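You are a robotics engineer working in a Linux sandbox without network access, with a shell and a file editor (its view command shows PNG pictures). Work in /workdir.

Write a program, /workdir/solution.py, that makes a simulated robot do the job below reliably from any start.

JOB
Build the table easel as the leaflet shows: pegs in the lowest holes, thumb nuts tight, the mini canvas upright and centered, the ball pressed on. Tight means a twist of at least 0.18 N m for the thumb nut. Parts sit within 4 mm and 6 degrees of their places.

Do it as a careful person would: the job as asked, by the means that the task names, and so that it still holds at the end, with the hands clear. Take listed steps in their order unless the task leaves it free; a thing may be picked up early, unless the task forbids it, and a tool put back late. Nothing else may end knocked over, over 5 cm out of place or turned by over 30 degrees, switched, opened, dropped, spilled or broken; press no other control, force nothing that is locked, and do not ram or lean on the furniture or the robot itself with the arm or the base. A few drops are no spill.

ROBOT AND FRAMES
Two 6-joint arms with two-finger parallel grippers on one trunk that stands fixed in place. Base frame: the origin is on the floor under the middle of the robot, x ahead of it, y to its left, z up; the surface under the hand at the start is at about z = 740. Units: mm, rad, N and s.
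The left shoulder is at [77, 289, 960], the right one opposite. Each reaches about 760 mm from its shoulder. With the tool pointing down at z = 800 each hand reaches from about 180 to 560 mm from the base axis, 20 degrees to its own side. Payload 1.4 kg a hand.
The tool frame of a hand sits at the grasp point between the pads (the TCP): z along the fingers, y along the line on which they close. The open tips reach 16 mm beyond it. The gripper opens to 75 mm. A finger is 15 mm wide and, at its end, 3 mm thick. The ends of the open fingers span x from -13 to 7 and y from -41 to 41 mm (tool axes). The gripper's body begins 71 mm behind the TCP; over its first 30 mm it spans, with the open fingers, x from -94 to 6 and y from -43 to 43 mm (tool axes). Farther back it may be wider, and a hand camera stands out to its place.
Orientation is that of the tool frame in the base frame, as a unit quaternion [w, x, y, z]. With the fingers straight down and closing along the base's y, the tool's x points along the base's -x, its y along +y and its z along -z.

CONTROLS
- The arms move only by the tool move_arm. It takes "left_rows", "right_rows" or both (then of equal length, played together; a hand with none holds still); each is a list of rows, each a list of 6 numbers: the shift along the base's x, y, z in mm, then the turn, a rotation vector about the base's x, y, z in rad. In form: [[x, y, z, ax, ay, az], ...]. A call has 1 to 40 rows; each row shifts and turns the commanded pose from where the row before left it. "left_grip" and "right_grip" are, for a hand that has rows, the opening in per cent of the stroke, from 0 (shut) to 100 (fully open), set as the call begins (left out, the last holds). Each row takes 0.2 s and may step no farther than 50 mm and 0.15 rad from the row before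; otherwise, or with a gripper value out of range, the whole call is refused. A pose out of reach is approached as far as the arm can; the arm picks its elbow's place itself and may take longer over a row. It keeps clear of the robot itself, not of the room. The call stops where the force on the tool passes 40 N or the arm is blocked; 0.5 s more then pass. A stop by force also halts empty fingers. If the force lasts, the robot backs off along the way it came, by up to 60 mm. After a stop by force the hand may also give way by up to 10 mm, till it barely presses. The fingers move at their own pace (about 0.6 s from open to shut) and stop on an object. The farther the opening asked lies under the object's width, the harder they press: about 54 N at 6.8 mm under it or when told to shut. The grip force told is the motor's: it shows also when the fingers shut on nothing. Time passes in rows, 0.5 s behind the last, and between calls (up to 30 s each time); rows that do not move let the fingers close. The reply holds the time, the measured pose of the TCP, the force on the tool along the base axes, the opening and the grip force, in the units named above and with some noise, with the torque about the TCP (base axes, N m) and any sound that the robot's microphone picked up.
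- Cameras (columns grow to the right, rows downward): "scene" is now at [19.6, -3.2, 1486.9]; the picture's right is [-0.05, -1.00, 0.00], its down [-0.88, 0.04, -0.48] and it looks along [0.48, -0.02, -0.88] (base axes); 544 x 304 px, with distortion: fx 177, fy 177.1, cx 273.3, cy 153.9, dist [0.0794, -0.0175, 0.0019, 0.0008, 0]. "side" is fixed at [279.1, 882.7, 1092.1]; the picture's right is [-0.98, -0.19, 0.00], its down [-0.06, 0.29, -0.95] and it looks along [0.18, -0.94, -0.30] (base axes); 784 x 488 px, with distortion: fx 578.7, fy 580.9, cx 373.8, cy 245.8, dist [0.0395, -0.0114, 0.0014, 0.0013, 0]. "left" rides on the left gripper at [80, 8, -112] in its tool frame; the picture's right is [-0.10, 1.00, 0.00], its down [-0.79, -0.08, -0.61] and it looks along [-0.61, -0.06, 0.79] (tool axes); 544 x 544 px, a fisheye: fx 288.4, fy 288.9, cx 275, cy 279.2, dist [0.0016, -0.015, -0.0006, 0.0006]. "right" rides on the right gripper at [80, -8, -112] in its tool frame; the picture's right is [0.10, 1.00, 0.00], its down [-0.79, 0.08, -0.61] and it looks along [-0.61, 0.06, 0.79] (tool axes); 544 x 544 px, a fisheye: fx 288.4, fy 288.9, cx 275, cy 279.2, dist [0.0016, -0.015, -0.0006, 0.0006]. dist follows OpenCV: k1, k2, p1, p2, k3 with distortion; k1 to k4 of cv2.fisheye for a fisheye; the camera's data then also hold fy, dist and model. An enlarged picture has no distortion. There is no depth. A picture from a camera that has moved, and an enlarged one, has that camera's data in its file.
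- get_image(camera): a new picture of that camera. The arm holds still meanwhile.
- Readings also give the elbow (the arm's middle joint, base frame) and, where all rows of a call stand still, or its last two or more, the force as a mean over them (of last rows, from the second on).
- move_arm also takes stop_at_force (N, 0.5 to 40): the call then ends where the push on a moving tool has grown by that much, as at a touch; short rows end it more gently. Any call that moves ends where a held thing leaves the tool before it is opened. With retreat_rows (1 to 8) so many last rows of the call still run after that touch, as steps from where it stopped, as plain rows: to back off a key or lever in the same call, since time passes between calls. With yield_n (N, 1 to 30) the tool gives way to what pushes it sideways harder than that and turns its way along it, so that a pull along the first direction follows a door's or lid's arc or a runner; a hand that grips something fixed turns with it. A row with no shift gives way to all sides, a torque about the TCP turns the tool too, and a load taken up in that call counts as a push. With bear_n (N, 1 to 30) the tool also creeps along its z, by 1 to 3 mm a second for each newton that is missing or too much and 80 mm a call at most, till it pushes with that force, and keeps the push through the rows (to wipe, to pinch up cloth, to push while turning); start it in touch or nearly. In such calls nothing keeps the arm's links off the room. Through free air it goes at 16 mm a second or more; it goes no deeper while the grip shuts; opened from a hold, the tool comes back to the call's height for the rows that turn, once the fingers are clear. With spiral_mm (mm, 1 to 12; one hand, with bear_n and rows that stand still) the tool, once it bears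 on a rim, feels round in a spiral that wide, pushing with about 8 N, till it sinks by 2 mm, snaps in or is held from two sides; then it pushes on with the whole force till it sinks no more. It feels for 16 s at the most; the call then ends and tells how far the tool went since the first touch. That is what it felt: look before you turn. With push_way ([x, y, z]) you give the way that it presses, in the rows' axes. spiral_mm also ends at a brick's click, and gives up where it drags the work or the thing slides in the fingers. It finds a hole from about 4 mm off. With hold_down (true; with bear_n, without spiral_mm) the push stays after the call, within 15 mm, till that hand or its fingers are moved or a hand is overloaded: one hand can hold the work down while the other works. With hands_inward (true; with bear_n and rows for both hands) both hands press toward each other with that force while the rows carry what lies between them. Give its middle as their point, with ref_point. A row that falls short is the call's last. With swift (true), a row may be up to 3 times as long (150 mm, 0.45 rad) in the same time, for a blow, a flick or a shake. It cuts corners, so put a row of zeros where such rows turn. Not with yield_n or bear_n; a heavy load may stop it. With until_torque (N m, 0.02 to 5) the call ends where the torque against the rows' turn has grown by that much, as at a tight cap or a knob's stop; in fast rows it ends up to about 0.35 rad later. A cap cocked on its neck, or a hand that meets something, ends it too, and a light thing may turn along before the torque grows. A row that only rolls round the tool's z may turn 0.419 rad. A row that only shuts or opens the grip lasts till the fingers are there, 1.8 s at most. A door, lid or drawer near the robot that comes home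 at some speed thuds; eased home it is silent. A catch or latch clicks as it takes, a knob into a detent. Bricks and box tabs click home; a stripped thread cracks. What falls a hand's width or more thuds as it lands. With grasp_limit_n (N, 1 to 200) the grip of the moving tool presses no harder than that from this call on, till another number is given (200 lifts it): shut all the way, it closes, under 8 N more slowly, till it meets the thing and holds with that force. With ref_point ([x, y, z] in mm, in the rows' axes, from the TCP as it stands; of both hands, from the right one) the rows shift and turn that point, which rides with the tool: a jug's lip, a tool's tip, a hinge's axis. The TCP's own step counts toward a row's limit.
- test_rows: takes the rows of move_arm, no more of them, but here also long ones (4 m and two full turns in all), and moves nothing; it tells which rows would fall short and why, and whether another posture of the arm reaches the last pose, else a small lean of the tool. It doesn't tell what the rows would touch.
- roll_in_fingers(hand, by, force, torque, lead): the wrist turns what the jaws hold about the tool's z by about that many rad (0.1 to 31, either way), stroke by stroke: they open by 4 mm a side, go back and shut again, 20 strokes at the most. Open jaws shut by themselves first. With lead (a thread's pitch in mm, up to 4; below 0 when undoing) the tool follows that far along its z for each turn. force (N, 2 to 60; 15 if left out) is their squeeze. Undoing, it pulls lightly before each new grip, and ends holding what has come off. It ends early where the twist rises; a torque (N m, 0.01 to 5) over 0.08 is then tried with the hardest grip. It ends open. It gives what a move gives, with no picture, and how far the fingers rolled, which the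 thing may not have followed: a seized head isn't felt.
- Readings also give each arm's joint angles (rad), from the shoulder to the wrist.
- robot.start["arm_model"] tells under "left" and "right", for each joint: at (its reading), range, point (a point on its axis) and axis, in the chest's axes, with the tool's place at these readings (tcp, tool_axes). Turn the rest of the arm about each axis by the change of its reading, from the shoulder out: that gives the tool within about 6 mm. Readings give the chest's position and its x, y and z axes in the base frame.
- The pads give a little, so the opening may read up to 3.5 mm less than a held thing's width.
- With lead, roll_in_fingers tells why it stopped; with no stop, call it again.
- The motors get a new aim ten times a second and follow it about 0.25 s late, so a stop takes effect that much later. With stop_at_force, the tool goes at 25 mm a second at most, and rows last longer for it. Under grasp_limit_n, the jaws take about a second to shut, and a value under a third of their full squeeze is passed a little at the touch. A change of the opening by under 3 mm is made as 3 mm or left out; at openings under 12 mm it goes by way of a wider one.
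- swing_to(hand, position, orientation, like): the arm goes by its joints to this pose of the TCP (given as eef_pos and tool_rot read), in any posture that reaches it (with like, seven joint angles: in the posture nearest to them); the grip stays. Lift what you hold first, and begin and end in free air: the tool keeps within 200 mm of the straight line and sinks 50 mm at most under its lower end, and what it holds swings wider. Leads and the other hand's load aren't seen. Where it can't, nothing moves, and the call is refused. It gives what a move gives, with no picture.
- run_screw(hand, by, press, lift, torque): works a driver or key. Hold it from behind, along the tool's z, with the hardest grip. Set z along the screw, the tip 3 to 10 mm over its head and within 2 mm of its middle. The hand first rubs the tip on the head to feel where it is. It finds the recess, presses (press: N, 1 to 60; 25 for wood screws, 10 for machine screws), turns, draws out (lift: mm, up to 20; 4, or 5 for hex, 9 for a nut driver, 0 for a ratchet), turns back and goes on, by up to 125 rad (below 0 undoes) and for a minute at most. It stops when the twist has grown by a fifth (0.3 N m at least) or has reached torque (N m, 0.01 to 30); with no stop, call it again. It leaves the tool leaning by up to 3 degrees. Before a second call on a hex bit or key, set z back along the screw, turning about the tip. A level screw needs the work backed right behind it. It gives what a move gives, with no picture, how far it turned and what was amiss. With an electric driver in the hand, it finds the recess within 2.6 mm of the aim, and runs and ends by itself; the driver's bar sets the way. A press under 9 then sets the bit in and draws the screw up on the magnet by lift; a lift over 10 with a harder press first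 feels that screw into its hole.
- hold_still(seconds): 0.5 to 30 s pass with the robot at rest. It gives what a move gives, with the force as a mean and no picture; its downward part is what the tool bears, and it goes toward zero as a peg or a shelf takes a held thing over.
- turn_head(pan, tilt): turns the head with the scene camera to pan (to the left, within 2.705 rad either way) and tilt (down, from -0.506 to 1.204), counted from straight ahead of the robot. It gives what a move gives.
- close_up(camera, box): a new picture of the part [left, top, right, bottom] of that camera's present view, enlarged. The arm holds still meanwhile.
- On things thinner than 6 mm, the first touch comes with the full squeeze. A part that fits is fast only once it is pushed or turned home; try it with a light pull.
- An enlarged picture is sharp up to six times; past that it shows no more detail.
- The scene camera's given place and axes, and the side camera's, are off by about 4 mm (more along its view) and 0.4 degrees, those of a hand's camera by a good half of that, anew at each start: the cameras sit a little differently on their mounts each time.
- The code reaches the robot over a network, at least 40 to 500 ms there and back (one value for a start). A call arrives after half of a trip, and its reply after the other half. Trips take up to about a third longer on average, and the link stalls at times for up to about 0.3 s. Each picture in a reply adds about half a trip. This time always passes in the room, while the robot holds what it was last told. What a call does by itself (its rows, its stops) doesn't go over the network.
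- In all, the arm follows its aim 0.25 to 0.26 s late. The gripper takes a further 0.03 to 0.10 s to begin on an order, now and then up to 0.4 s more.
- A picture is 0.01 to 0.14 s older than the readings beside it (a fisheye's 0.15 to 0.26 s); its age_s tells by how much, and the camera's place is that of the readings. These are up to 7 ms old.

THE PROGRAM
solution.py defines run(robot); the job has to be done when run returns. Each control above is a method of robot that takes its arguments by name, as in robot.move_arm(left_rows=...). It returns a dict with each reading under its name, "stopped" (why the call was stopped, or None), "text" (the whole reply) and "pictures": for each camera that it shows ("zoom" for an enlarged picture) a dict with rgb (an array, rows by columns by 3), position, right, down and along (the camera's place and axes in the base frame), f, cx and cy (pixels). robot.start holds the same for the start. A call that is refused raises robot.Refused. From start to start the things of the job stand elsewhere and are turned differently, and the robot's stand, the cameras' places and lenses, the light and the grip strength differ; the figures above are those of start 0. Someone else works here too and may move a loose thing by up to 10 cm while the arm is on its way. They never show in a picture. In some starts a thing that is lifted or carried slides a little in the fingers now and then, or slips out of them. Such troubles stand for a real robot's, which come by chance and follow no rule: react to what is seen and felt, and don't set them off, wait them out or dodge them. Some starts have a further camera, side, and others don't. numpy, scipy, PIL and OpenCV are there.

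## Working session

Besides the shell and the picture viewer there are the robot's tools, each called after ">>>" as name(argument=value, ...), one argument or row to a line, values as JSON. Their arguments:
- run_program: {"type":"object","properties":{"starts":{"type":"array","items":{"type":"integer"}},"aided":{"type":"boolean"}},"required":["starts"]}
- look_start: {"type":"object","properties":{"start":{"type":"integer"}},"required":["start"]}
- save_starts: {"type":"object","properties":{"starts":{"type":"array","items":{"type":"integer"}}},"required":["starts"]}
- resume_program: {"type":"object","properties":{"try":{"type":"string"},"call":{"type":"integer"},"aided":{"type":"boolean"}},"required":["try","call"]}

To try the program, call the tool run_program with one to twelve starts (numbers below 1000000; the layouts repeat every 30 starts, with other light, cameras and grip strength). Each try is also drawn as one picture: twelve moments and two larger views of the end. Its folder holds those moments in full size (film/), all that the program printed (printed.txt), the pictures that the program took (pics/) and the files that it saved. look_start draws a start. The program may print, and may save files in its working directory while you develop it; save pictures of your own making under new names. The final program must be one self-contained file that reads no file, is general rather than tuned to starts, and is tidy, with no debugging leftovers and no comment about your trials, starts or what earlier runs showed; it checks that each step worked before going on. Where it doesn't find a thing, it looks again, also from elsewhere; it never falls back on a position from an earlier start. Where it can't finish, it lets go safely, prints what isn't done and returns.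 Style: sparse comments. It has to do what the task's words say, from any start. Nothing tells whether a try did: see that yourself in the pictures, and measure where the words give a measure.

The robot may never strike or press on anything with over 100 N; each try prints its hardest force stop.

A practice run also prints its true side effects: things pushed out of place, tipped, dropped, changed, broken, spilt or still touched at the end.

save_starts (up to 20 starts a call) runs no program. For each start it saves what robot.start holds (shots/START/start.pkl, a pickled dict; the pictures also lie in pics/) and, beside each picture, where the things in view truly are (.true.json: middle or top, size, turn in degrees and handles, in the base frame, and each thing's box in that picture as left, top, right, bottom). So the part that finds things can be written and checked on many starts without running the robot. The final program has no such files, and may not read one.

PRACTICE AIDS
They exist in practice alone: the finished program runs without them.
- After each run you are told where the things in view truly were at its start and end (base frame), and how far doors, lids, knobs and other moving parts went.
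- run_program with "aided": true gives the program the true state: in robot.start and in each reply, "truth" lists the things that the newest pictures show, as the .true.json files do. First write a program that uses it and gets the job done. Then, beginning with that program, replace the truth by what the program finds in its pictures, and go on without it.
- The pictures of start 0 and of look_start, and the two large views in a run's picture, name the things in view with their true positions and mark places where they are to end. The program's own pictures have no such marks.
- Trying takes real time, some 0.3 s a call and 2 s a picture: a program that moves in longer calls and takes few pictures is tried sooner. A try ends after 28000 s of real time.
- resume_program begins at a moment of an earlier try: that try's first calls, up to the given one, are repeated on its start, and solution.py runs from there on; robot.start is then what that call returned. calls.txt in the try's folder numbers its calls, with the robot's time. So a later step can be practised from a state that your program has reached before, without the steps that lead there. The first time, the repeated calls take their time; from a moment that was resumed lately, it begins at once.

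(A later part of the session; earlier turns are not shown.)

View /workdir/runs/062_start118/film.png

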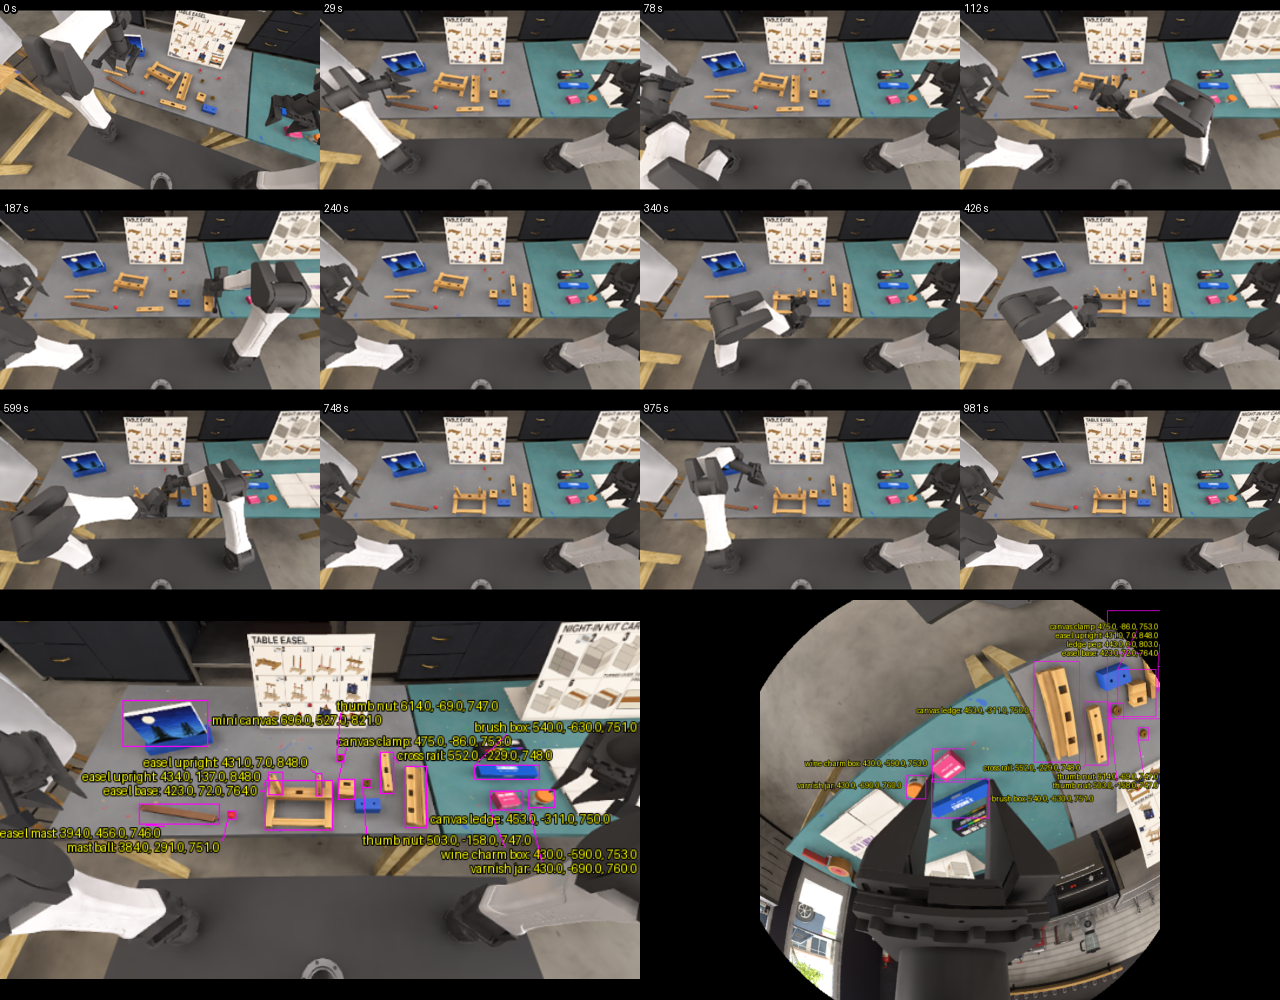

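```bash
cd /workdir && cat src/k_handle.py
```

```text
# ---------------------------------------------------------------- taking and putting down

NEVER = 1e3
HOVER = 50.0


def strain(value, ample, least):
    """A cost that grows as a margin shrinks from ample to least."""
    return np.where(value < least, NEVER, 4 * (np.maximum(0, ample - value) / (ample - least)) ** 2)


def skew_of(coming, shut):
    return np.arccos(np.clip((coming[..., :3, 1] * shut[..., :3, 1]).sum(-1), -1, 1))


def opening(coming, shut, width):
    return np.minimum(75.0, width + 15 + 8 * np.round(5 * skew_of(coming, shut)))


def holds(arm):
    return abs(arm.gap + 1 - arm.held.width) < 3.5


class Plan:
    def __init__(self, cost, arm, coming, shut, width, goal):
        self.cost, self.arm, self.coming, self.shut, self.width, self.goal = cost, arm, coming, shut, width, goal
        self.gap = float(opening(coming, shut, width))


class Handler(Surveyor):
    def reach_cost(self, arm, T):
        """The cost of runs of tool poses (last axis but two) for the arm's joints."""
        q, room = arm.joints(T)
        jump = np.abs(np.diff(q, axis=-2)).max((-1, -2)) > 0.9
        return strain(room.min(-1), 0.25, 0.03) + NEVER * jump

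    def room_cost(self, arm, T, gaps, bodies, least=1):
        """The cost of runs of tool poses for what they pass close to."""
        cost = np.zeros(len(T))
        for gap in np.unique(gaps):
            runs = T[gaps == gap]
            flat = runs.reshape(-1, 4, 4)
            clear = np.minimum(hand_gaps(flat, gap, bodies + [PLATFORM], 5),
                               Space(arm, None, bodies, gap).limbs(arm.joints(flat)[0]) + 4)
            cost[gaps == gap] = strain(clear.reshape(len(runs), -1).min(1), 7, least)
        return cost

    def approach(self, T):
        """Tool poses on the way down to grips T."""
        away = -0.6 * T[..., :3, 2] + 0.4 * EZ
        return np.stack([moved(T, away * s) for s in (0, 20, HOVER)], -3)

    def pick_costs(self, arm, thing, coming, gaps, cost, bodies=None):
        """What grips cost for taking a part; those that can't beat the best found count as impossible."""
        T, found = thing.world(), np.full(len(cost), NEVER)
        runs = self.approach(T @ coming)
        cost = cost + self.reach_cost(arm, runs)
        for failed in self.failed_grips:
            d = gap_between(failed, runs[:, 0])
            cost += 5 * ((norm(d[:, :3], axis=1) < 25) & (norm(d[:, 3:], axis=1) < 0.4))
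        bodies = [t for t in bodies or self.things if t is not thing] + self.fixtures
        order = np.argsort(cost)[:(cost < NEVER).sum()]
        for k in np.split(order, range(120, len(order), 120)):
            if not k.size or found.min() < cost[k[0]] + 1:
                break
            found[k] = cost[k] + self.room_cost(arm, runs[k], gaps[k], bodies)
            wide = gaps[k].min() if thing.kind == "base" else 75
            found[k] += strain(hand_gaps(runs[k, 0], wide, [Node(T, shape=thing.shape)], NEVER), 4, 0)
            for step, beyond in ((1, 20), (2, HOVER)):
                sight_line = np.linspace(arm.lens.T[:3, 3], beyond * EZ, 16)
                found[k] += 7 * (cloud_gaps(sight_line, np.zeros(16), runs[k, step], bodies + [PLATFORM]) < 2)
        return found

    def taking_cost(self, thing, bodies=None):
        coming, shut, width, dislike = grips_for(thing, True)
        return min(self.pick_costs(arm, thing, coming, opening(coming, shut, width), dislike, bodies).min()
                   for arm in self.arms)

    def spots(self, thing, T=None):
        """Free places on the table and how cramped they are, with the part lying as it does now or as at T."""
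        T = thing.world() if T is None else T
        T = moved(T, -apply(T, thing.shape.centre) * (1, 1, 0))
        bodies = [t for t in self.things if t is not thing] + self.fixtures + self.reserved
        spots, clear = np.zeros((0, 4, 4)), np.zeros(0)
        for _ in range(12):
            places = self.rng.uniform((self.edge + 30, -450, 0), (600, 560, 2 * math.pi), (600, 3))
            more = np.array([shift(x, y) @ turn(EZ, a) @ T for x, y, a in places])
            covered = apply(more, CLOUDS[thing.kind][::4])
            border = np.c_[covered[..., :2].min(1) - (self.edge, self.ends[0]), self.ends[1] - covered[..., 1].max(1)]
            more = more[border.min(1) > (70 if thing.kind in ("peg", "ball") else 10)]
            gaps = part_gaps(thing.kind, more, bodies, table=False)
            spots, clear = np.concatenate([spots, more[gaps > 10]]), np.r_[clear, gaps[gaps > 10]]
            if len(spots) > 200:
                break
        if not len(spots):
            raise Trouble(f"there is no room to put the {thing.kind} down")
        return spots, strain(clear, FAR, 10) / 2

    def look_at(self, arm, thing, reach, either_way=False):
        """Finds a lying part exactly; with either_way it may also lie end for end."""
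        T, centre = thing.world(), middle(thing)
        view = arm.snap(centre + (thing.shape.radius + reach + 8) * OCTAHEDRON)
        rivals = [T, shift(*centre) @ turn(EZ, math.pi) @ shift(*-centre) @ T][:1 + either_way]
        likeness = []
        for rival in rivals + [None]:
            if rival is None:
                best = int(np.argmax(likeness))
                if best == len(rivals) - 1:
                    break
            arm.loosen()
            start = rivals[best] if rival is None else rival
            thing.put(start, play=lying_play(start, reach / 3, reach * 15 / thing.shape.radius + 1))
            self.fit([view], [thing], reach, 2)
            fit = self.fit([view], [thing], 4, 2)
            likeness.append(fit.likeness(thing) + 0.02 * (rival is T))
        log("look", thing.kind, round(fit.quality(thing), 2), np.round(likeness, 2), thing.play @ thing.x / MM_DEG, arm.tool.play @ arm.tool.x / MM_DEG)
        if fit.quality(thing) < 0.55:
            show(fit, [view])
            thing.put(T).doubted = True
            raise Trouble(f"the {thing.kind} isn't where it was")
        fit.keep(thing)
        arm.learn(fit)
        if best:
            raise Trouble(f"the {thing.kind} lies the other way round")

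    def find_hold(self, arm):
        """Finds how the part sits in the fingers, and tells whether it could be made out."""
        thing, before, found = arm.held, arm.held.local(), []
        if arm.gap < 2:
            raise Trouble(f"the {thing.kind} has slipped from the fingers")
        if not holds(arm):
            return False
        view = arm.snap(apply(arm.T, (10, 0, 10) + min(thing.shape.radius + 25, 110) * OCTAHEDRON))
        arm.tool.loosen()
        for slip in (2, 7, 16):
            self.hold(arm, before, slip)
            self.fit([view], [thing], 3 * slip, 2)
            quality = self.fit([view], [thing], 3, 2).quality(thing)
            log("hold", thing.kind, round(quality, 2), thing.play @ thing.x / MM_DEG, arm.gap)
            if quality > 0.53:
                found.append((quality - 0.005 * slip, thing.local()))
            if quality > 0.7:
                break
        thing.put(max(found, key=lambda f: f[0], default=(0, before))[1], arm.tool)
        return bool(found)

    def check_hold(self, arm):
        if not self.find_hold(arm):
            raise Trouble(f"the {arm.held.kind} isn't in the fingers as it should be")

    def hold(self, arm, seen, slip=2.0, lengthwise=0.0):
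        """Hangs the held part on the tool near where it was seen: it may slide between the pads but hardly tip."""
        thing, pad = arm.held, shift(z=PAD)
        slid = gap_between(pad, seen @ thing.grip @ pad) * (1, 0, 1, 0, 1, 0)
        shut = thing.grip @ pad @ inv(stepped(pad, slid))
        play = np.kron(np.eye(2), shut[:3, :3]) * (slip, 0.4, slip, 1.2, 1.5 * slip, 1.2) * MM_DEG
        play = np.c_[play, lengthwise * np.eye(6)[0]]
        thing.put(inv(shut), arm.tool).loosen(play, apply(shut, (0, 0, PAD))).start_at(seen)

    def pick(self, thing, plan):
        arm = plan.arm
        self.park(self.other(arm))
        self.failed_grips.append(thing.world() @ plan.coming)
        self.go(arm, arm.joints(self.approach(thing.world() @ plan.coming)[-1])[0], plan.gap)
        self.look_at(arm, thing, 14, thing.kind in ("mast", "upright", "ledge", "clamp", "peg"))
        arm.slide(self.approach(thing.world() @ plan.coming)[1], trust=0.4)
        self.look_at(arm, thing, 5)
        arm.slide(thing.world() @ plan.coming, 6, stop_at_force=14)
        log("at grip", gap_between(thing.world() @ plan.coming, arm.T) / MM_DEG, arm.stopped, arm.force)
        if norm(gap_between(thing.world() @ plan.coming, arm.T)[:3]) > 7:
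            raise Trouble(f"the fingers don't get down to the {thing.kind}")
        thing.taken_from = thing.world()
        if thing.kind == "canvas":
            self.unrack(thing, plan)
        else:
            self.close_on(thing, plan)
            arm.slide(moved(arm.T, 22 * EZ), 8)
        if self.find_hold(arm):
            self.failed_grips.pop()

    def close_on(self, thing, plan):
        arm = plan.arm
        arm.set_gap(0)
        log("shut", arm.gap, plan.width, arm.force)
        if abs(arm.gap + 1 - plan.width) > 3.5:
            arm.set_gap(plan.gap)
            raise Trouble(f"the fingers missed the {thing.kind}")
        arm.held, thing.grip, thing.width = thing.put(inv(plan.shut), arm.tool), plan.shut, plan.width

    def unrack(self, thing, plan):
        """Tips the canvas flat between the pads, and draws it near enough to lift it straight out of its holder."""
        def first_in_reach(poses, rise):
            runs = np.array([[P @ shift(z=z) @ plan.shut for z in (0, rise)] for P in poses])
            return poses[np.minimum(arm.joints(runs)[1].min(1), 0.1).argmax()]

        arm, T, far = plan.arm, thing.world(), np.sign(plan.coming[1, 2].round(2))
        holder, edge = self.of_kind("holder")[0], shift(0, -35 * far, -6)
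        tipped = first_in_reach([T @ edge @ turn(EX, far * a * DEG) @ inv(edge) for a in range(30)], 0)
        drawn = first_in_reach([T @ shift(y=-far * s) for s in range(0, 160, 4)], 42)
        log("UNRACK", far, gap_between(T, tipped) / MM_DEG, gap_between(T, drawn)[:3])
        arm.slide(tipped @ plan.shut, 6)
        self.close_on(thing, plan)
        if self.holder_home is None:
            self.holder_home = holder.world()
        holder.put(drawn @ inv(T) @ holder.world())
        for step in (shift(0, -6 * far, 2), shift(z=2), shift(z=42)):
            arm.slide(drawn @ step @ plan.shut, 6, trust=0)

    def lane(self):
        """The strip of table over which the canvas may have to be drawn."""
        T = self.of_kind("holder")[0].world()
        y = min(apply(inv(T), self.shoulders()), key=norm)[1]
        return Node(T, shape=Shape(GREY).box((-118, 118), (0, np.sign(y) * max(45, abs(y) - 475)), (0, 60)).done())

    def restore_holder(self):
        """Pushes the canvas holder back to where it stood, with the tips of the open fingers."""
        if self.holder_home is None:
            return
        holder, home = self.of_kind("holder")[0], self.holder_home
        for _ in range(3):
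            if holder.world()[:3, 0] @ home[:3, 0] < 0:
                holder.put(holder.world() @ turn(EZ, math.pi))
            d = gap_between(holder.world(), home)
            log("HOLDER", d / MM_DEG)
            if norm(d[:2]) < 22 and abs(d[5]) < 15 * DEG:
                return
            way = np.sign(d[:3] @ home[:3, 1]) * EY
            tips = np.array([frame(-41 * way + 14 * EZ, rot(np.cross(way, EZ) * a * DEG) @ -EZ, k * EX) @ shift(z=-16)
                             for a in (20, 30, 40, 48) for k in (-1, 1)])
            above = shift(*(40 * EZ - 15 * way))
            stops = (holder.world() @ above, *line(holder.world() @ shift(*-12 * way), home, 3))
            runs = np.stack([T @ tips for T in stops], 1)
            bodies = [t for t in self.things if t is not holder] + self.fixtures
            costs = [self.reach_cost(arm, runs) + self.room_cost(arm, runs, np.full(len(runs), 70), bodies)
                     + strain(hand_gaps(runs[:, 1], 70, [holder]), 14, 3) for arm in self.arms]
            a, g = np.unravel_index(np.argmin(costs), np.shape(costs))
            arm = self.arms[a]
            if costs[a][g] >= NEVER:
                break
            self.park(self.other(arm))
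            self.go(arm, arm.joints(runs[g, 0])[0], 70)
            self.look_at(arm, holder, 25)
            arm.slide(holder.world() @ shift(*-12 * way) @ tips[g], 8)
            arm.slide(home @ tips[g], 6, stop_at_force=18)
            holder.put(arm.T @ inv(tips[g]) @ shift(*-way * 2))
            holder.put(shift(*holder.T[:2, 3], TABLE) @ turn(EZ, yaw_of(holder.T)))
            arm.slide(holder.world() @ above @ tips[g], 8)
            self.look_at(arm, holder, 15)
        raise Trouble("the canvas holder isn't back in its place")

    def shoulders(self):
        return np.array([arm.links(arm.q)[0][0] for arm in self.arms])

    def distance(self, points):
        """How far points on the table are from the nearer arm."""
        return norm((points[..., None, :] - self.shoulders())[..., :2], axis=-1).min(-1)

    def drag_plan(self, thing):
        """Hooks shut fingertips over a part's far edge; the plan's goal is a free shift that brings the part near."""
        T, cloud = thing.world(), apply(thing.world(), CLOUDS[thing.kind])
        top = cloud[cloud[:, 2] > cloud[:, 2].max() - 1].mean(0)
        rolls = thing.kind == "peg" and abs(T[2, 2]) < 0.5
        ways = [k * T[:3, 2] for k in (-1, 1)] if rolls else [rot(EZ * a * 15 * DEG) @ EX for a in range(24)]
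        shifts = np.array([unit(way * (1, 1, 0)) * length for way in ways for length in (30, 50, 75)])
        bodies = [t for t in self.things if t is not thing] + self.fixtures
        clear = np.array([part_gaps(thing.kind, line(T, moved(T, d), 5), bodies, False) for d in shifts])
        clear = np.minimum(clear[:, -1], clear.min(1) + np.maximum(0, 8 - clear[:, 0]))
        cost, plans = self.distance(top + shifts) / 10 + strain(clear, 25, 5), []
        for arm, shoulder in zip(self.arms, self.shoulders()):
            for out in (rot(EZ * a * DEG) @ unit((top - shoulder) * (1, 1, 0)) for a in (-25, -12, 0, 12, 25)):
                probes = top - 2.5 * EZ + np.outer(np.arange(130), out)
                edge = np.flatnonzero(thing.shape.distance(apply(inv(T), probes)) < 0).max(initial=0)
                hooks = np.array([frame(top + (edge + 8) * out, math.tan(p * DEG) * out - EZ, k * EZ) @ shift(z=-16)
                                  for p in (35, 43, 50, 55) for k in (-1, 1)])
                aligned = cost + 6 * shifts @ out / norm(shifts, axis=1)
                for d, c in sorted(zip(shifts, aligned), key=lambda s: s[1])[:4]:
                    runs = np.stack([moved(hooks, s) for s in (40 * EZ, -7 * EZ, d / 2 - 7 * EZ, d - 7 * EZ)], 1)
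                    total = (c + self.reach_cost(arm, runs) + self.room_cost(arm, runs, np.zeros(len(runs)), bodies)
                             + 4 * hooks[:, 2, 2] + self.rng.uniform(0, 0.5, len(runs)))
                    hook = inv(T) @ hooks[total.argmin()]
                    plans.append(Plan(total.min(), arm, hook, hook, 0, d))
        return min(plans, key=lambda p: p.cost)

    def drag(self, thing, plan):
        arm, hook = plan.arm, moved(thing.world() @ plan.shut, -middle(thing))
        log("DRAG", thing.kind, arm.hand, middle(thing), hook[:3, 3], hook[:3, 2], plan.goal, plan.cost)
        self.park(self.other(arm))
        self.go(arm, arm.joints(moved(hook, middle(thing) + 40 * EZ))[0], 0)
        self.look_at(arm, thing, 14)
        arm.slide(moved(hook, middle(thing) + 15 * EZ), trust=0.4)
        self.look_at(arm, thing, 5)
        low = moved(hook, middle(thing) - 12 * EZ)
        corners = (arm.T, low, moved(low, plan.goal), moved(low, plan.goal + 50 * EZ))
        arm.trace(np.concatenate([line(a, b, 12)[1:] for a, b in zip(corners, corners[1:])]), trust=0, stop_at_force=25)
        log("dragged", arm.stopped, arm.force)
        thing.put(moved(thing.world(), plan.goal)).doubted = True
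        self.mistrust(thing)
        if arm.stopped:
            raise Trouble(f"the {thing.kind} can't be dragged")

    def withdraw(self, arm):
        """Backs the hand out in a straight line, as far as it takes to have room."""
        space, steps, best = self.space(arm), np.arange(0, 161, 8.0), (-NEVER, None)
        ways = [-arm.T[:3, 2], EZ, EZ - arm.T[:3, 2], *(self.rng.normal(size=(24, 3)) - arm.T[:3, 2])]
        for i, way in enumerate(map(unit, ways)):
            if i > 2 and best[0] > 12:
                break
            run = np.array([moved(arm.T, way * s) for s in steps])
            q, room = arm.joints(run)
            clear = space.gaps(q)
            fine = np.cumprod((room > 0.02) & (clear > min(2, clear[0] - 1))).astype(bool)
            merit = np.where(fine, np.minimum(clear, 22) - steps / 40 + np.minimum(steps, 32) / 8, -NEVER)
            best = max(best, (merit.max(), run[merit.argmax()]), key=lambda b: b[0])
        if best[1] is not None:
            arm.slide(best[1], 8)

    def let_go(self, arm, parent=None):
        """Takes the strain off the arm, and opens in two steps so that nothing is sent rolling."""
        thing, T, width = arm.held, arm.held.world(), arm.gap
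        arm.slide(arm.T, rest=0, trust=0)
        for more in (5, 13):
            arm.set_gap(min(75, width + more))
        arm.held = None
        return thing.put(T if parent is None else inv(parent.world()) @ T, parent)

    def mistrust(self, thing):
        thing.fallen = True
        self.dropped.add(thing.kind)

    def put_down(self, arm, T):
        thing = arm.held
        self.go(arm, arm.joints(moved(T, 25 * EZ) @ inv(thing.local()))[0])
        if self.find_hold(arm):
            arm.slide(moved(T, 6 * EZ) @ inv(thing.local()), rest=0, trust=0.4)
        else:
            self.mistrust(thing)
        arm.slide(moved(T, -1 * EZ) @ inv(thing.local()), 3, stop_at_force=12, trust=0)
        log("put", arm.stopped, arm.force, gap_between(T, thing.world()) / MM_DEG)
        self.let_go(arm).put(T, play=lying_play(T, 3, 3))
        self.withdraw(arm)

    def transfer_plan(self, thing, spots, spot_costs):
        """The best grip that takes a part from where it lies to one of the spots."""
        grips = grips_for(thing, True)
        usable = clears_table(spots[0] @ grips[1]) & (np.abs((spots[0] @ grips[1])[:, 2, 1]) < 0.31)
        if not usable.any():
            return None
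        coming, shut, width, dislike = (values[usable] for values in grips)
        bodies, plans = [t for t in self.things if t is not thing] + self.fixtures, []
        for arm in self.arms:
            runs = self.approach(spots[:, None] @ shut)
            there = self.reach_cost(arm, runs) + spot_costs[:, None]
            at_best = self.pick_costs(arm, thing, coming, opening(coming, shut, width), dislike + there.min(0))
            total = at_best - there.min(0) + there
            s, g = np.unravel_index(np.argsort(total, axis=None)[:150], total.shape)
            s, g = s[total[s, g] < NEVER / 2], g[total[s, g] < NEVER / 2]
            cost = total[s, g] + self.room_cost(arm, runs[s, g], np.minimum(75, width[g] + 13), bodies)
            plans += [Plan(c, arm, coming[j], shut[j], width[j], spots[i]) for c, i, j in zip(cost, s, g) if c < NEVER]
        return min(plans, key=lambda p: p.cost, default=None)

    def seat_costs(self, arm, seat, thing, shut, width, beam, least=1):
        """For each grip, the cost of the best of the seat's poses, and that pose."""
        runs, grip, which = seat.runs(shut, width)
        cost = self.reach_cost(arm, beam @ runs)
        k = cost < NEVER
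        bodies = [t for t in self.things if t is not thing] + self.fixtures
        cost[k] += self.room_cost(arm, beam @ runs[k], np.minimum(75, width[grip[k]] + 10), bodies, least)
        return cost[which].min(1), seat.poses[cost[which].argmin(1)]
```

```bash
cd /workdir && cat src/g_arm.py src/h_plan.py src/b_kin.py
```

```text
# ---------------------------------------------------------------- an arm and the errors of its readings

# Shift and turn of the arm's foot and of its tool, joint offsets, and joint sag per N m.
ERROR_MEAN = np.r_[np.zeros(18), np.array([0, 0.03, 0.02, 0.33, 1.1, 0]) * DEG]
ERROR_SPREAD = np.r_[(12, 6, 6, 1, 1.5, 1.5) * MM_DEG, (1.3, 1.3, 1.3, 0.3, 0.3, 1) * MM_DEG,
                     np.array([1.3, 1, 0.7, 4.5, 1.3, 1.3, 0, 0.03, 0.04, 0.12, 0.25, 0]) * DEG]
SCATTER = np.diag(((0.6, 0.6, 0.6, 0.12, 0.12, 0.15) * MM_DEG) ** 2)
BACKLASH = 0.11 * DEG
LINK_WEIGHTS = np.array([14.4, 9.6, 4.6, 3.9, 6.9])
PARKED = np.array([-0.7, 0, 1.5, 1.4, 1.57, 0])
STILL = [0.0] * 6
OCTAHEDRON = np.vstack([np.eye(3), -np.eye(3)])


def weight_torques(hand, q):
    P, A, T = chain(hand, q)
    centres = np.concatenate([(P[..., 1:4, :] + P[..., 2:5, :]) / 2, P[..., 4:5, :], apply(T, [(-40, 0, -80)])], -2)
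    carried = np.triu(np.ones((6, 5)), -1) * LINK_WEIGHTS
    lever = (carried @ centres - carried.sum(1)[:, None] * P) / 1000
    return lever[..., 0] * A[..., 1] - lever[..., 1] * A[..., 0]


class Arm:
    """Moves one arm in true coordinates; its error model is learnt from what its camera sees."""

    def __init__(self, robot, hand):
        self.robot, self.hand = robot, hand
        self.slack, self.q_read = 0.0, np.delete(robot.start[hand + "_joint angles"], 2)
        self.tool, self.held = Node(np.eye(4)), None
        self.fingers, self.body = Node(np.eye(4), self.tool), Node(np.eye(4), self.tool, HAND_BODY)
        self.forget()
        self.take(robot.start)
        self.aim, self.aim_votes = self.read, 5
        self.full_view = View(robot.start["pictures"][hand])
        self.lens = Node(inv(self.read) @ self.full_view.T, self.tool, play=[2, 2, 3.3, 0.25, 0.25, 0.25])
        self.full_view.node = self.lens

    def forget(self):
        self.x, self.cov, self.sightings = np.zeros(24), np.eye(24), []
        self.foot, self.tip, self.offset, self.sag = self._unpack(self.x)
        self.bias, self.bias_at = np.zeros(6), np.zeros(6)
        self._locate()

    def _unpack(self, x):
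        p, root = ERROR_MEAN + ERROR_SPREAD * x, shift(60, 300 * SIDE[self.hand], 960)
        return root @ pose(p[:3], rot(p[3:6])) @ inv(root), pose(p[6:9], rot(p[9:12])), p[12:18], p[18:]

    def model(self, q_read, x):
        foot, tip, offset, sag = self._unpack(x)
        return foot @ chain(self.hand, q_read + offset + sag * weight_torques(self.hand, q_read))[2] @ tip

    def slopes(self, q_read):
        T = self.model(q_read, self.x)
        return np.stack([gap_between(T, self.model(q_read, self.x + 1e-3 * e)) * 1e3 for e in np.eye(24)], -1)

    def links(self, q):
        P, A, T = chain(self.hand, q)
        return apply(self.foot, P), A @ self.foot[:3, :3].T, self.foot @ T @ self.tip

    def joints(self, T):
        """True joint angles for true tool poses, and the room left to the limits."""
        return joints_for(self.hand, inv(self.foot) @ T @ inv(self.tip), self.offset)

    def _bias(self, q):
        return self.bias * math.exp(-((q - self.bias_at) ** 2).sum() / 0.5)

    def _locate(self):
        self.q = self.q_read + self.offset + self.sag * weight_torques(self.hand, self.q_read)
        self.q[0] += self.slack
        self.T = stepped(self.links(self.q)[2], self._bias(self.q))
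        self.tool.put(self.T)

    def take(self, reply):
        self.read = from_reading(reply[self.hand + "_eef_pos"], reply[self.hand + "_tool_rot"])
        q, told = joints_for(self.hand, self.read)[0], np.delete(reply[self.hand + "_joint angles"], 2)
        q = q if np.abs(q - told).max() < 0.2 else told
        self.slack = float(np.clip(self.slack - (q[0] - self.q_read[0]), -BACKLASH, BACKLASH))
        self.q_read = q
        self._locate()
        self.gap = reply[self.hand + "_finger_gap"]
        self.stopped = reply["stopped"] or ("out of reach" if "out of reach" in reply["text"] else None)
        self.force = np.array(reply.get(self.hand + "_mean force", reply[self.hand + "_wrist_force"]))
        self.fingers.shape = finger_shape(self.gap)
        return reply

    def snap(self, points=None):
        """A picture from the hand, enlarged around the given points; the tool is left loose for fitting."""
        box = points is not None and self.full_view.box_around(apply(inv(self.lens.world()), points))
        if box:
            view = View(self.robot.close_up(camera=self.hand, box=box)["pictures"]["zoom"])
        else:
            view = View(self.robot.get_image(camera=self.hand)["pictures"][self.hand])
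        view.node = self.lens
        self.loosen()
        return view

    def loosen(self):
        J, own = self.slopes(self._q_taut()), np.kron(np.eye(2), self.T[:3, :3].T)
        self.tool.put(self.T, play=own @ np.linalg.cholesky(J @ self.cov @ J.T + 2 * SCATTER))

    def _q_taut(self):
        return self.q_read + self.slack * np.eye(6)[0]

    def learn(self, fit, lasting=True):
        """Takes over the tool pose found by a fit, and refines the error model with it."""
        T, tool = self.tool.world(), self.tool
        if lasting:
            inverse = np.linalg.inv(fit.own_cov(tool))
            spread = np.linalg.inv(inverse - 0.98 * np.eye(6))
            play = np.kron(np.eye(2), tool.T[:3, :3]) @ tool.play
            weight = np.linalg.inv(np.linalg.cholesky(play @ spread @ play.T + SCATTER))
            self.sightings.append((self._q_taut(), stepped(tool.T, play @ spread @ inverse @ tool.x), weight))
            self._refit()
        self.bias = np.zeros(6)
        self._locate()
        self.bias, self.bias_at = gap_between(self.T, T), self.q
        self._locate()

    def _refit(self):
        q, seen, weight = (np.array(v) for v in zip(*self.sightings))
        for _ in range(3):
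            r = (weight @ gap_between(self.model(q, self.x), seen)[..., None])[..., 0]
            trust = 1 / np.sqrt(1 + (r ** 2).sum(1) / 30)
            trust[-1] = max(trust[-1], len(q) < 4)
            J, r = (weight @ self.slopes(q) * trust[:, None, None]).reshape(-1, 24), (r * trust[:, None]).ravel()
            self.cov = np.linalg.inv(J.T @ J + np.eye(24))
            self.x = self.x + self.cov @ (J.T @ r - self.x)
        self.foot, self.tip, self.offset, self.sag = self._unpack(self.x)

    def _rows(self, qs):
        q_read = qs - self.offset - self.sag * weight_torques(self.hand, qs - self.offset)
        slack, last = self.slack, self.q[0]
        for q, row in zip(qs, q_read):
            slack, last = float(np.clip(slack - 2 * (q[0] - last), -BACKLASH, BACKLASH)), q[0]
            row[0] -= slack
        poses = np.concatenate([self.aim[None], chain(self.hand, q_read)[2]])
        rows = []
        for d in gap_between(poses[:-1], poses[1:]):
            n = int(max(norm(d[:3]) / 45, norm(d[3:]) / 0.14)) + 1
            rows += [list(d / n)] * n
        return rows

    def play(self, rows, gap=None, trust=0.15, pushing=None, **options):
        """Runs rows and tracks where the command brings the arm to rest.

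        trust is the weight of the last reading, which tells nothing along a direction of pushing.
        """
        if gap is not None:
            options[self.hand + "_grip"] = float(np.clip(gap / 0.75, 0, 100))
        for i in range(0, len(rows), 40):
            reply = self.take(self.robot.move_arm(**{self.hand + "_rows": rows[i:i + 40]}, **options))
            if self.stopped or "bear_n" in options:
                self.lose_aim()
                return reply
            for row in rows[i:i + 40]:
                self.aim = stepped(self.aim, np.array(row))
        if trust and np.any(rows):
            self.aim_votes += 1
            d = gap_between(self.aim, self.read)
            if pushing is not None:
                d[:3] -= (d[:3] @ pushing) * pushing
            self.aim = stepped(self.aim, d * max(trust, 1 / self.aim_votes))
        return reply

    def lose_aim(self):
        self.aim, self.aim_votes = self.read, 0

    def follow(self, corners, gap=None):
        qs, last = [], self.q
        for q in corners:
            n = int(np.abs(q - last).max() / 0.07) + 2
            ease = np.linspace(0, 1, n + 1)[1:]
            qs += [last + (q - last) * (0.5 * t + 0.5 * t * t * (3 - 2 * t)) for t in ease] + [q]
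            last = q
        return self.play(self._rows(np.array(qs)) + [STILL], gap)

    def trace(self, poses, rest=2, wait=0, **options):
        """Moves through true tool poses, with rows of standing still before and after."""
        poses = np.array([stepped(P, -self._bias(q)) for P, q in zip(poses, self.joints(poses)[0])])
        return self.play([STILL] * wait + self._rows(self.joints(poses)[0]) + [STILL] * rest, **options)

    def slide(self, T, step=12.0, rest=2, **options):
        d = gap_between(self.T, T)
        return self.trace(line(self.T, T, int(max(norm(d[:3]), 300 * norm(d[3:])) / step) + 1)[1:], rest, **options)

    def set_gap(self, gap, **options):
        return self.play([STILL] * 4, gap, **options)


# ---------------------------------------------------------------- room to move

FAR = 45.0
PLATFORM = Node(np.eye(4), shape=Shape(BLACK).box((-100, 170), (-440, 440), (790, 860))
                .box((-80, 40), (-50, 50), (860, 1600)).done())
LIMB_RADII = np.r_[np.full(6, 55.0), np.linspace(52, 42, 7), 38, 38]
BULK_POINTS = np.array([(-44, 0, -130), (-44, 0, -70), (-10, 0, -15), (88, 0, -117), (35, 0, -122)], float)
BULK_RADII = np.array([45.0, 72, 52, 26, 22])


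def limb_balls(arm, P, A):
    upper, fore = np.linspace(0, 1, 7)[:6, None], np.linspace(0, 1, 7)[:, None]
    return np.concatenate([P[:, 1:2] * (1 - upper) + P[:, 2:3] * upper, P[:, 2:3] * (1 - fore) + P[:, 3:4] * fore,
                           P[:, 4:5], P[:, 4:5] + 60 * SIDE[arm.hand] * A[:, 4:5]], 1)


def ball_gaps(a, ra, b, rb):
    return (norm(a[:, :, None] - b[:, None], axis=-1) - ra[:, None] - rb).min((1, 2))


def cloud_gaps(points, radii, T, bodies):
    """The least distance between the bodies and a cloud of balls carried along the poses T."""
    best, middle = np.full(len(T), FAR), (points.min(0) + points.max(0)) / 2
    size, centres = (norm(points - middle, axis=1) + radii).max(), apply(T, [middle])[:, 0]
    for body in bodies:
        back, shape = inv(body.world()), body.shape
        c = apply(back, centres)
        near = np.flatnonzero(norm(np.maximum(0, np.maximum(shape.low - c, c - shape.high)), axis=1) < size + FAR)
        for k in batches(len(near), 100000 // len(points)):
            own = apply(back @ T[near[k]], points)
            boxed = np.maximum(shape.low - own, own - shape.high)
            boxed = np.maximum(np.maximum(boxed[..., 0], boxed[..., 1]), boxed[..., 2]) - radii
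            i, j = np.nonzero(boxed < FAR)
            if i.size:
                exact = np.maximum(shape.distance(own[i, j]) - radii[j], boxed[i, j])
                np.minimum.at(best, near[k[i]], exact)
    return best


def table_gaps(points, radii, T):
    return (T[:, 2, :3] @ points.T - radii).min(1) + T[:, 2, 3] - TABLE


def hand_gaps(T, gap, bodies, tip_grace=0.0):
    points = HAND_POINTS + np.outer(HAND_SLIDE * gap, EY)
    best = cloud_gaps(points, HAND_RADII, T, bodies)
    return np.minimum(best, table_gaps(points, HAND_RADII - tip_grace * (points[:, 2] > -12), T))


def part_gaps(kind, T, bodies, table=True):
    points = CLOUDS[kind]
    best = cloud_gaps(points, np.zeros(len(points)), T, bodies)
    return np.minimum(best, table_gaps(points, 0, T)) if table else best


class Space:
    """What one arm has to keep clear of, as it is now or with the given opening and load."""

    def __init__(self, arm, other, bodies, gap, load=None, other_q=None):
        self.arm, self.gap, self.load = arm, gap, load
        self.bodies = [b for b in bodies if b is not arm.held] + [PLATFORM]
        self.other = None
        if other is not None:
            P, A, T = other.links(other.q[None] if other_q is None else other_q)
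            self.other = np.concatenate([limb_balls(other, P, A), apply(T, BULK_POINTS)], 1).reshape(1, -1, 3)
            self.other_radii = np.tile(np.r_[LIMB_RADII, BULK_RADII], len(T)) + 15

    def limbs(self, q):
        P, A, T = self.arm.links(q)
        balls, bulk = limb_balls(self.arm, P, A), apply(T, BULK_POINTS)
        best = np.minimum((balls[..., 2] - LIMB_RADII).min(1) - TABLE,
                          ball_gaps(bulk, BULK_RADII, balls[:, :10], LIMB_RADII[:10]))
        # Close to the arm's first axis, the wrist can't be steered by poses.
        best = np.minimum(best, ((P[:, 4] - P[:, 0]) * (P[:, 1] - P[:, 0])).sum(1) / 20 - 70)
        for body in self.bodies:
            own = apply(inv(body.world()), balls[:, 3:])
            boxed = norm(np.maximum(0, np.maximum(body.shape.low - own, own - body.shape.high)), axis=-1)
            if (boxed - LIMB_RADII[3:]).min() < FAR:
                exact = np.maximum(body.shape.distance(own.reshape(-1, 3)).reshape(boxed.shape), boxed)
                best = np.minimum(best, (exact - LIMB_RADII[3:]).min(1))
        if self.other is not None:
            best = np.minimum(best, ball_gaps(np.concatenate([balls, bulk], 1), np.r_[LIMB_RADII, BULK_RADII],
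                                              self.other, self.other_radii))
        if self.load is not None:
            points = apply(T @ self.load[1], CLOUDS[self.load[0]][::6])
            best = np.minimum(best, ball_gaps(points, np.zeros(points.shape[1]), balls[:, :13], LIMB_RADII[:13]))
            if self.other is not None:
                best = np.minimum(best, ball_gaps(points, np.zeros(points.shape[1]), self.other, self.other_radii))
        return best

    def gaps(self, q):
        T = self.arm.links(q)[2]
        best = np.minimum(self.limbs(q), hand_gaps(T, self.gap, self.bodies))
        if self.load is not None:
            best = np.minimum(best, part_gaps(self.load[0], T @ self.load[1], self.bodies))
        return best

    def route(self, goal, margin=25.0, effort=400):
        """Corners of a joint path to the goal; the margin shrinks only near its two ends."""
        ends = np.array([self.arm.q, goal])
        spare = self.gaps(ends) - 1.5

        def free(a, b):
            q = a + (b - a) * np.linspace(0, 1, int(np.abs(b - a).max() / 0.03) + 2)[1:, None]
            need = np.minimum(margin, (spare + 70 * norm(q[:, None] - ends, axis=-1)).min(1))
            return all((self.gaps(q[k::4]) >= need[k::4]).all() for k in (2, 0, 1, 3) if k < len(q))

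        if free(*ends):
            return [goal]
        rng = np.random.default_rng(0)
        low, high = Q_LOW + self.arm.offset + 0.08, Q_HIGH + self.arm.offset - 0.08
        low[2] = 0.55
        trees = [[(ends[0], None)], [(ends[1], None)]]
        for i in range(effort):
            side = i % 2
            aim = ends[0] + rng.uniform() * (goal - ends[0]) + rng.normal(size=6) * rng.uniform(0.15, 0.9)
            aim[1] -= 0.25 * rng.uniform()
            aim = np.clip(aim, low, high)
            twig = min(trees[side], key=lambda t: norm(t[0] - aim))
            aim = twig[0] + (aim - twig[0]) * min(1.0, rng.uniform(0.3, 1.5) / norm(aim - twig[0]))
            if not free(twig[0], aim):
                continue
            trees[side].append((aim, twig))
            meet = min(trees[1 - side], key=lambda t: norm(t[0] - aim))
            if free(aim, meet[0]):
                halves = [[], []]
                for half, twig in ((halves[side], trees[side][-1]), (halves[1 - side], meet)):
                    while twig is not None:
                        half.append(twig[0])
                        twig = twig[1]
                corners, path = halves[0][::-1] + halves[1], [0]
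                while path[-1] < len(corners) - 1:
                    at = path[-1]
                    path.append(next(j for j in range(len(corners) - 1, at, -1)
                                     if j == at + 1 or free(corners[at], corners[j])))
                return [corners[j] for j in path[1:]]
        return None


# ---------------------------------------------------------------- arm kinematics

UPPER, FORE, FORE_BEND, WRIST, HAND, CRANK = 264.0, 252.24, 0.2402, 74.0, 166.4, 44.0
Q_LOW = np.array([-2.583, -1.535, 0.035, -1.535, 0.035, -2.059])
Q_HIGH = np.array([3.019, 2.059, 3.054, 1.535, 3.106, 2.059])
SIDE = {"left": 1.0, "right": -1.0}


def chain(hand, q):
    """Joint points, joint axes and tool pose for six joint angles (or a stack of them)."""
    s = SIDE[hand]
    q = np.moveaxis(np.asarray(q, float), -1, 0)[..., None]
    out = np.cos(q[0]) * EX - s * np.sin(q[0]) * EY
    n = s * np.sin(q[0]) * EX + np.cos(q[0]) * EY

    def way(a):
        return np.sin(a) * out + np.cos(a) * EZ

    root = 0 * out + (60.0, 300.0 * s, 960.0)
    shoulder = root + 20 * out
    elbow = shoulder + UPPER * way(q[1])
    knuckle = elbow + FORE * way(q[1] + q[2] - FORE_BEND)
    pitch, tilt, roll = q[1] + q[2] + q[3], s * (q[4] - math.pi / 2), -s * q[5]
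    d, a = way(pitch), way(pitch - math.pi / 2)
    wrist = knuckle + WRIST * d
    z, y0 = np.cos(tilt) * d + np.sin(tilt) * n, np.cos(tilt) * n - np.sin(tilt) * d
    x, y = np.sin(roll) * y0 - np.cos(roll) * a, np.cos(roll) * y0 + np.sin(roll) * a
    tool = np.zeros(out.shape[:-1] + (4, 4))
    tool[..., :3, :] = np.stack([x, y, z, wrist + HAND * z + CRANK * x], -1)
    tool[..., 3, 3] = 1
    points = np.stack([root, shoulder, elbow, knuckle, wrist, wrist], -2)
    return points, np.stack([0 * out - s * EZ, n, n, n, s * a, -s * z], -2), tool


def joints_for(hand, T, offset=0.0):
    """Elbow-up joint angles for a tool pose (or a stack), and the room (rad) left to the nearest limit."""
    s = SIDE[hand]
    x, z = T[..., :3, 0], T[..., :3, 2]
    w = T[..., :3, 3] - HAND * z - CRANK * x - (60.0, 300.0 * s, 960.0)
    az = np.arctan2(w[..., 1], w[..., 0])

    def in_arm_plane(v):
        return (v[..., 0] * np.cos(az) + v[..., 1] * np.sin(az), v[..., 1] * np.cos(az) - v[..., 0] * np.sin(az),
                v[..., 2])

    (z_out, z_side, z_up), (x_out, x_side, x_up) = in_arm_plane(z), in_arm_plane(x)
    tilt, pitch = np.arcsin(np.clip(z_side, -1, 1)), np.arctan2(z_out, z_up) % (2 * math.pi)
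    sin, cos = np.sin(pitch), np.cos(pitch)
    r, h = np.hypot(w[..., 0], w[..., 1]) - 20 - WRIST * sin, w[..., 2] - WRIST * cos
    span = np.hypot(r, h)
    bend = np.arccos(np.clip((span ** 2 - UPPER ** 2 - FORE ** 2) / (2 * UPPER * FORE), -1, 1))
    q2 = np.arctan2(r, h) - np.arctan2(FORE * np.sin(bend), UPPER + FORE * np.cos(bend))
    q3 = bend + FORE_BEND
    roll = np.arctan2(np.cos(tilt) * x_side - z_side * (sin * x_out + cos * x_up), cos * x_out - sin * x_up)
    q = np.stack([-s * az, q2, q3, pitch - q2 - q3, math.pi / 2 + s * tilt, -s * roll], -1)
    room = np.minimum(q - offset - Q_LOW, Q_HIGH - q + offset).min(-1)
    return q, np.minimum(room, (UPPER + FORE - span) / 100)
```

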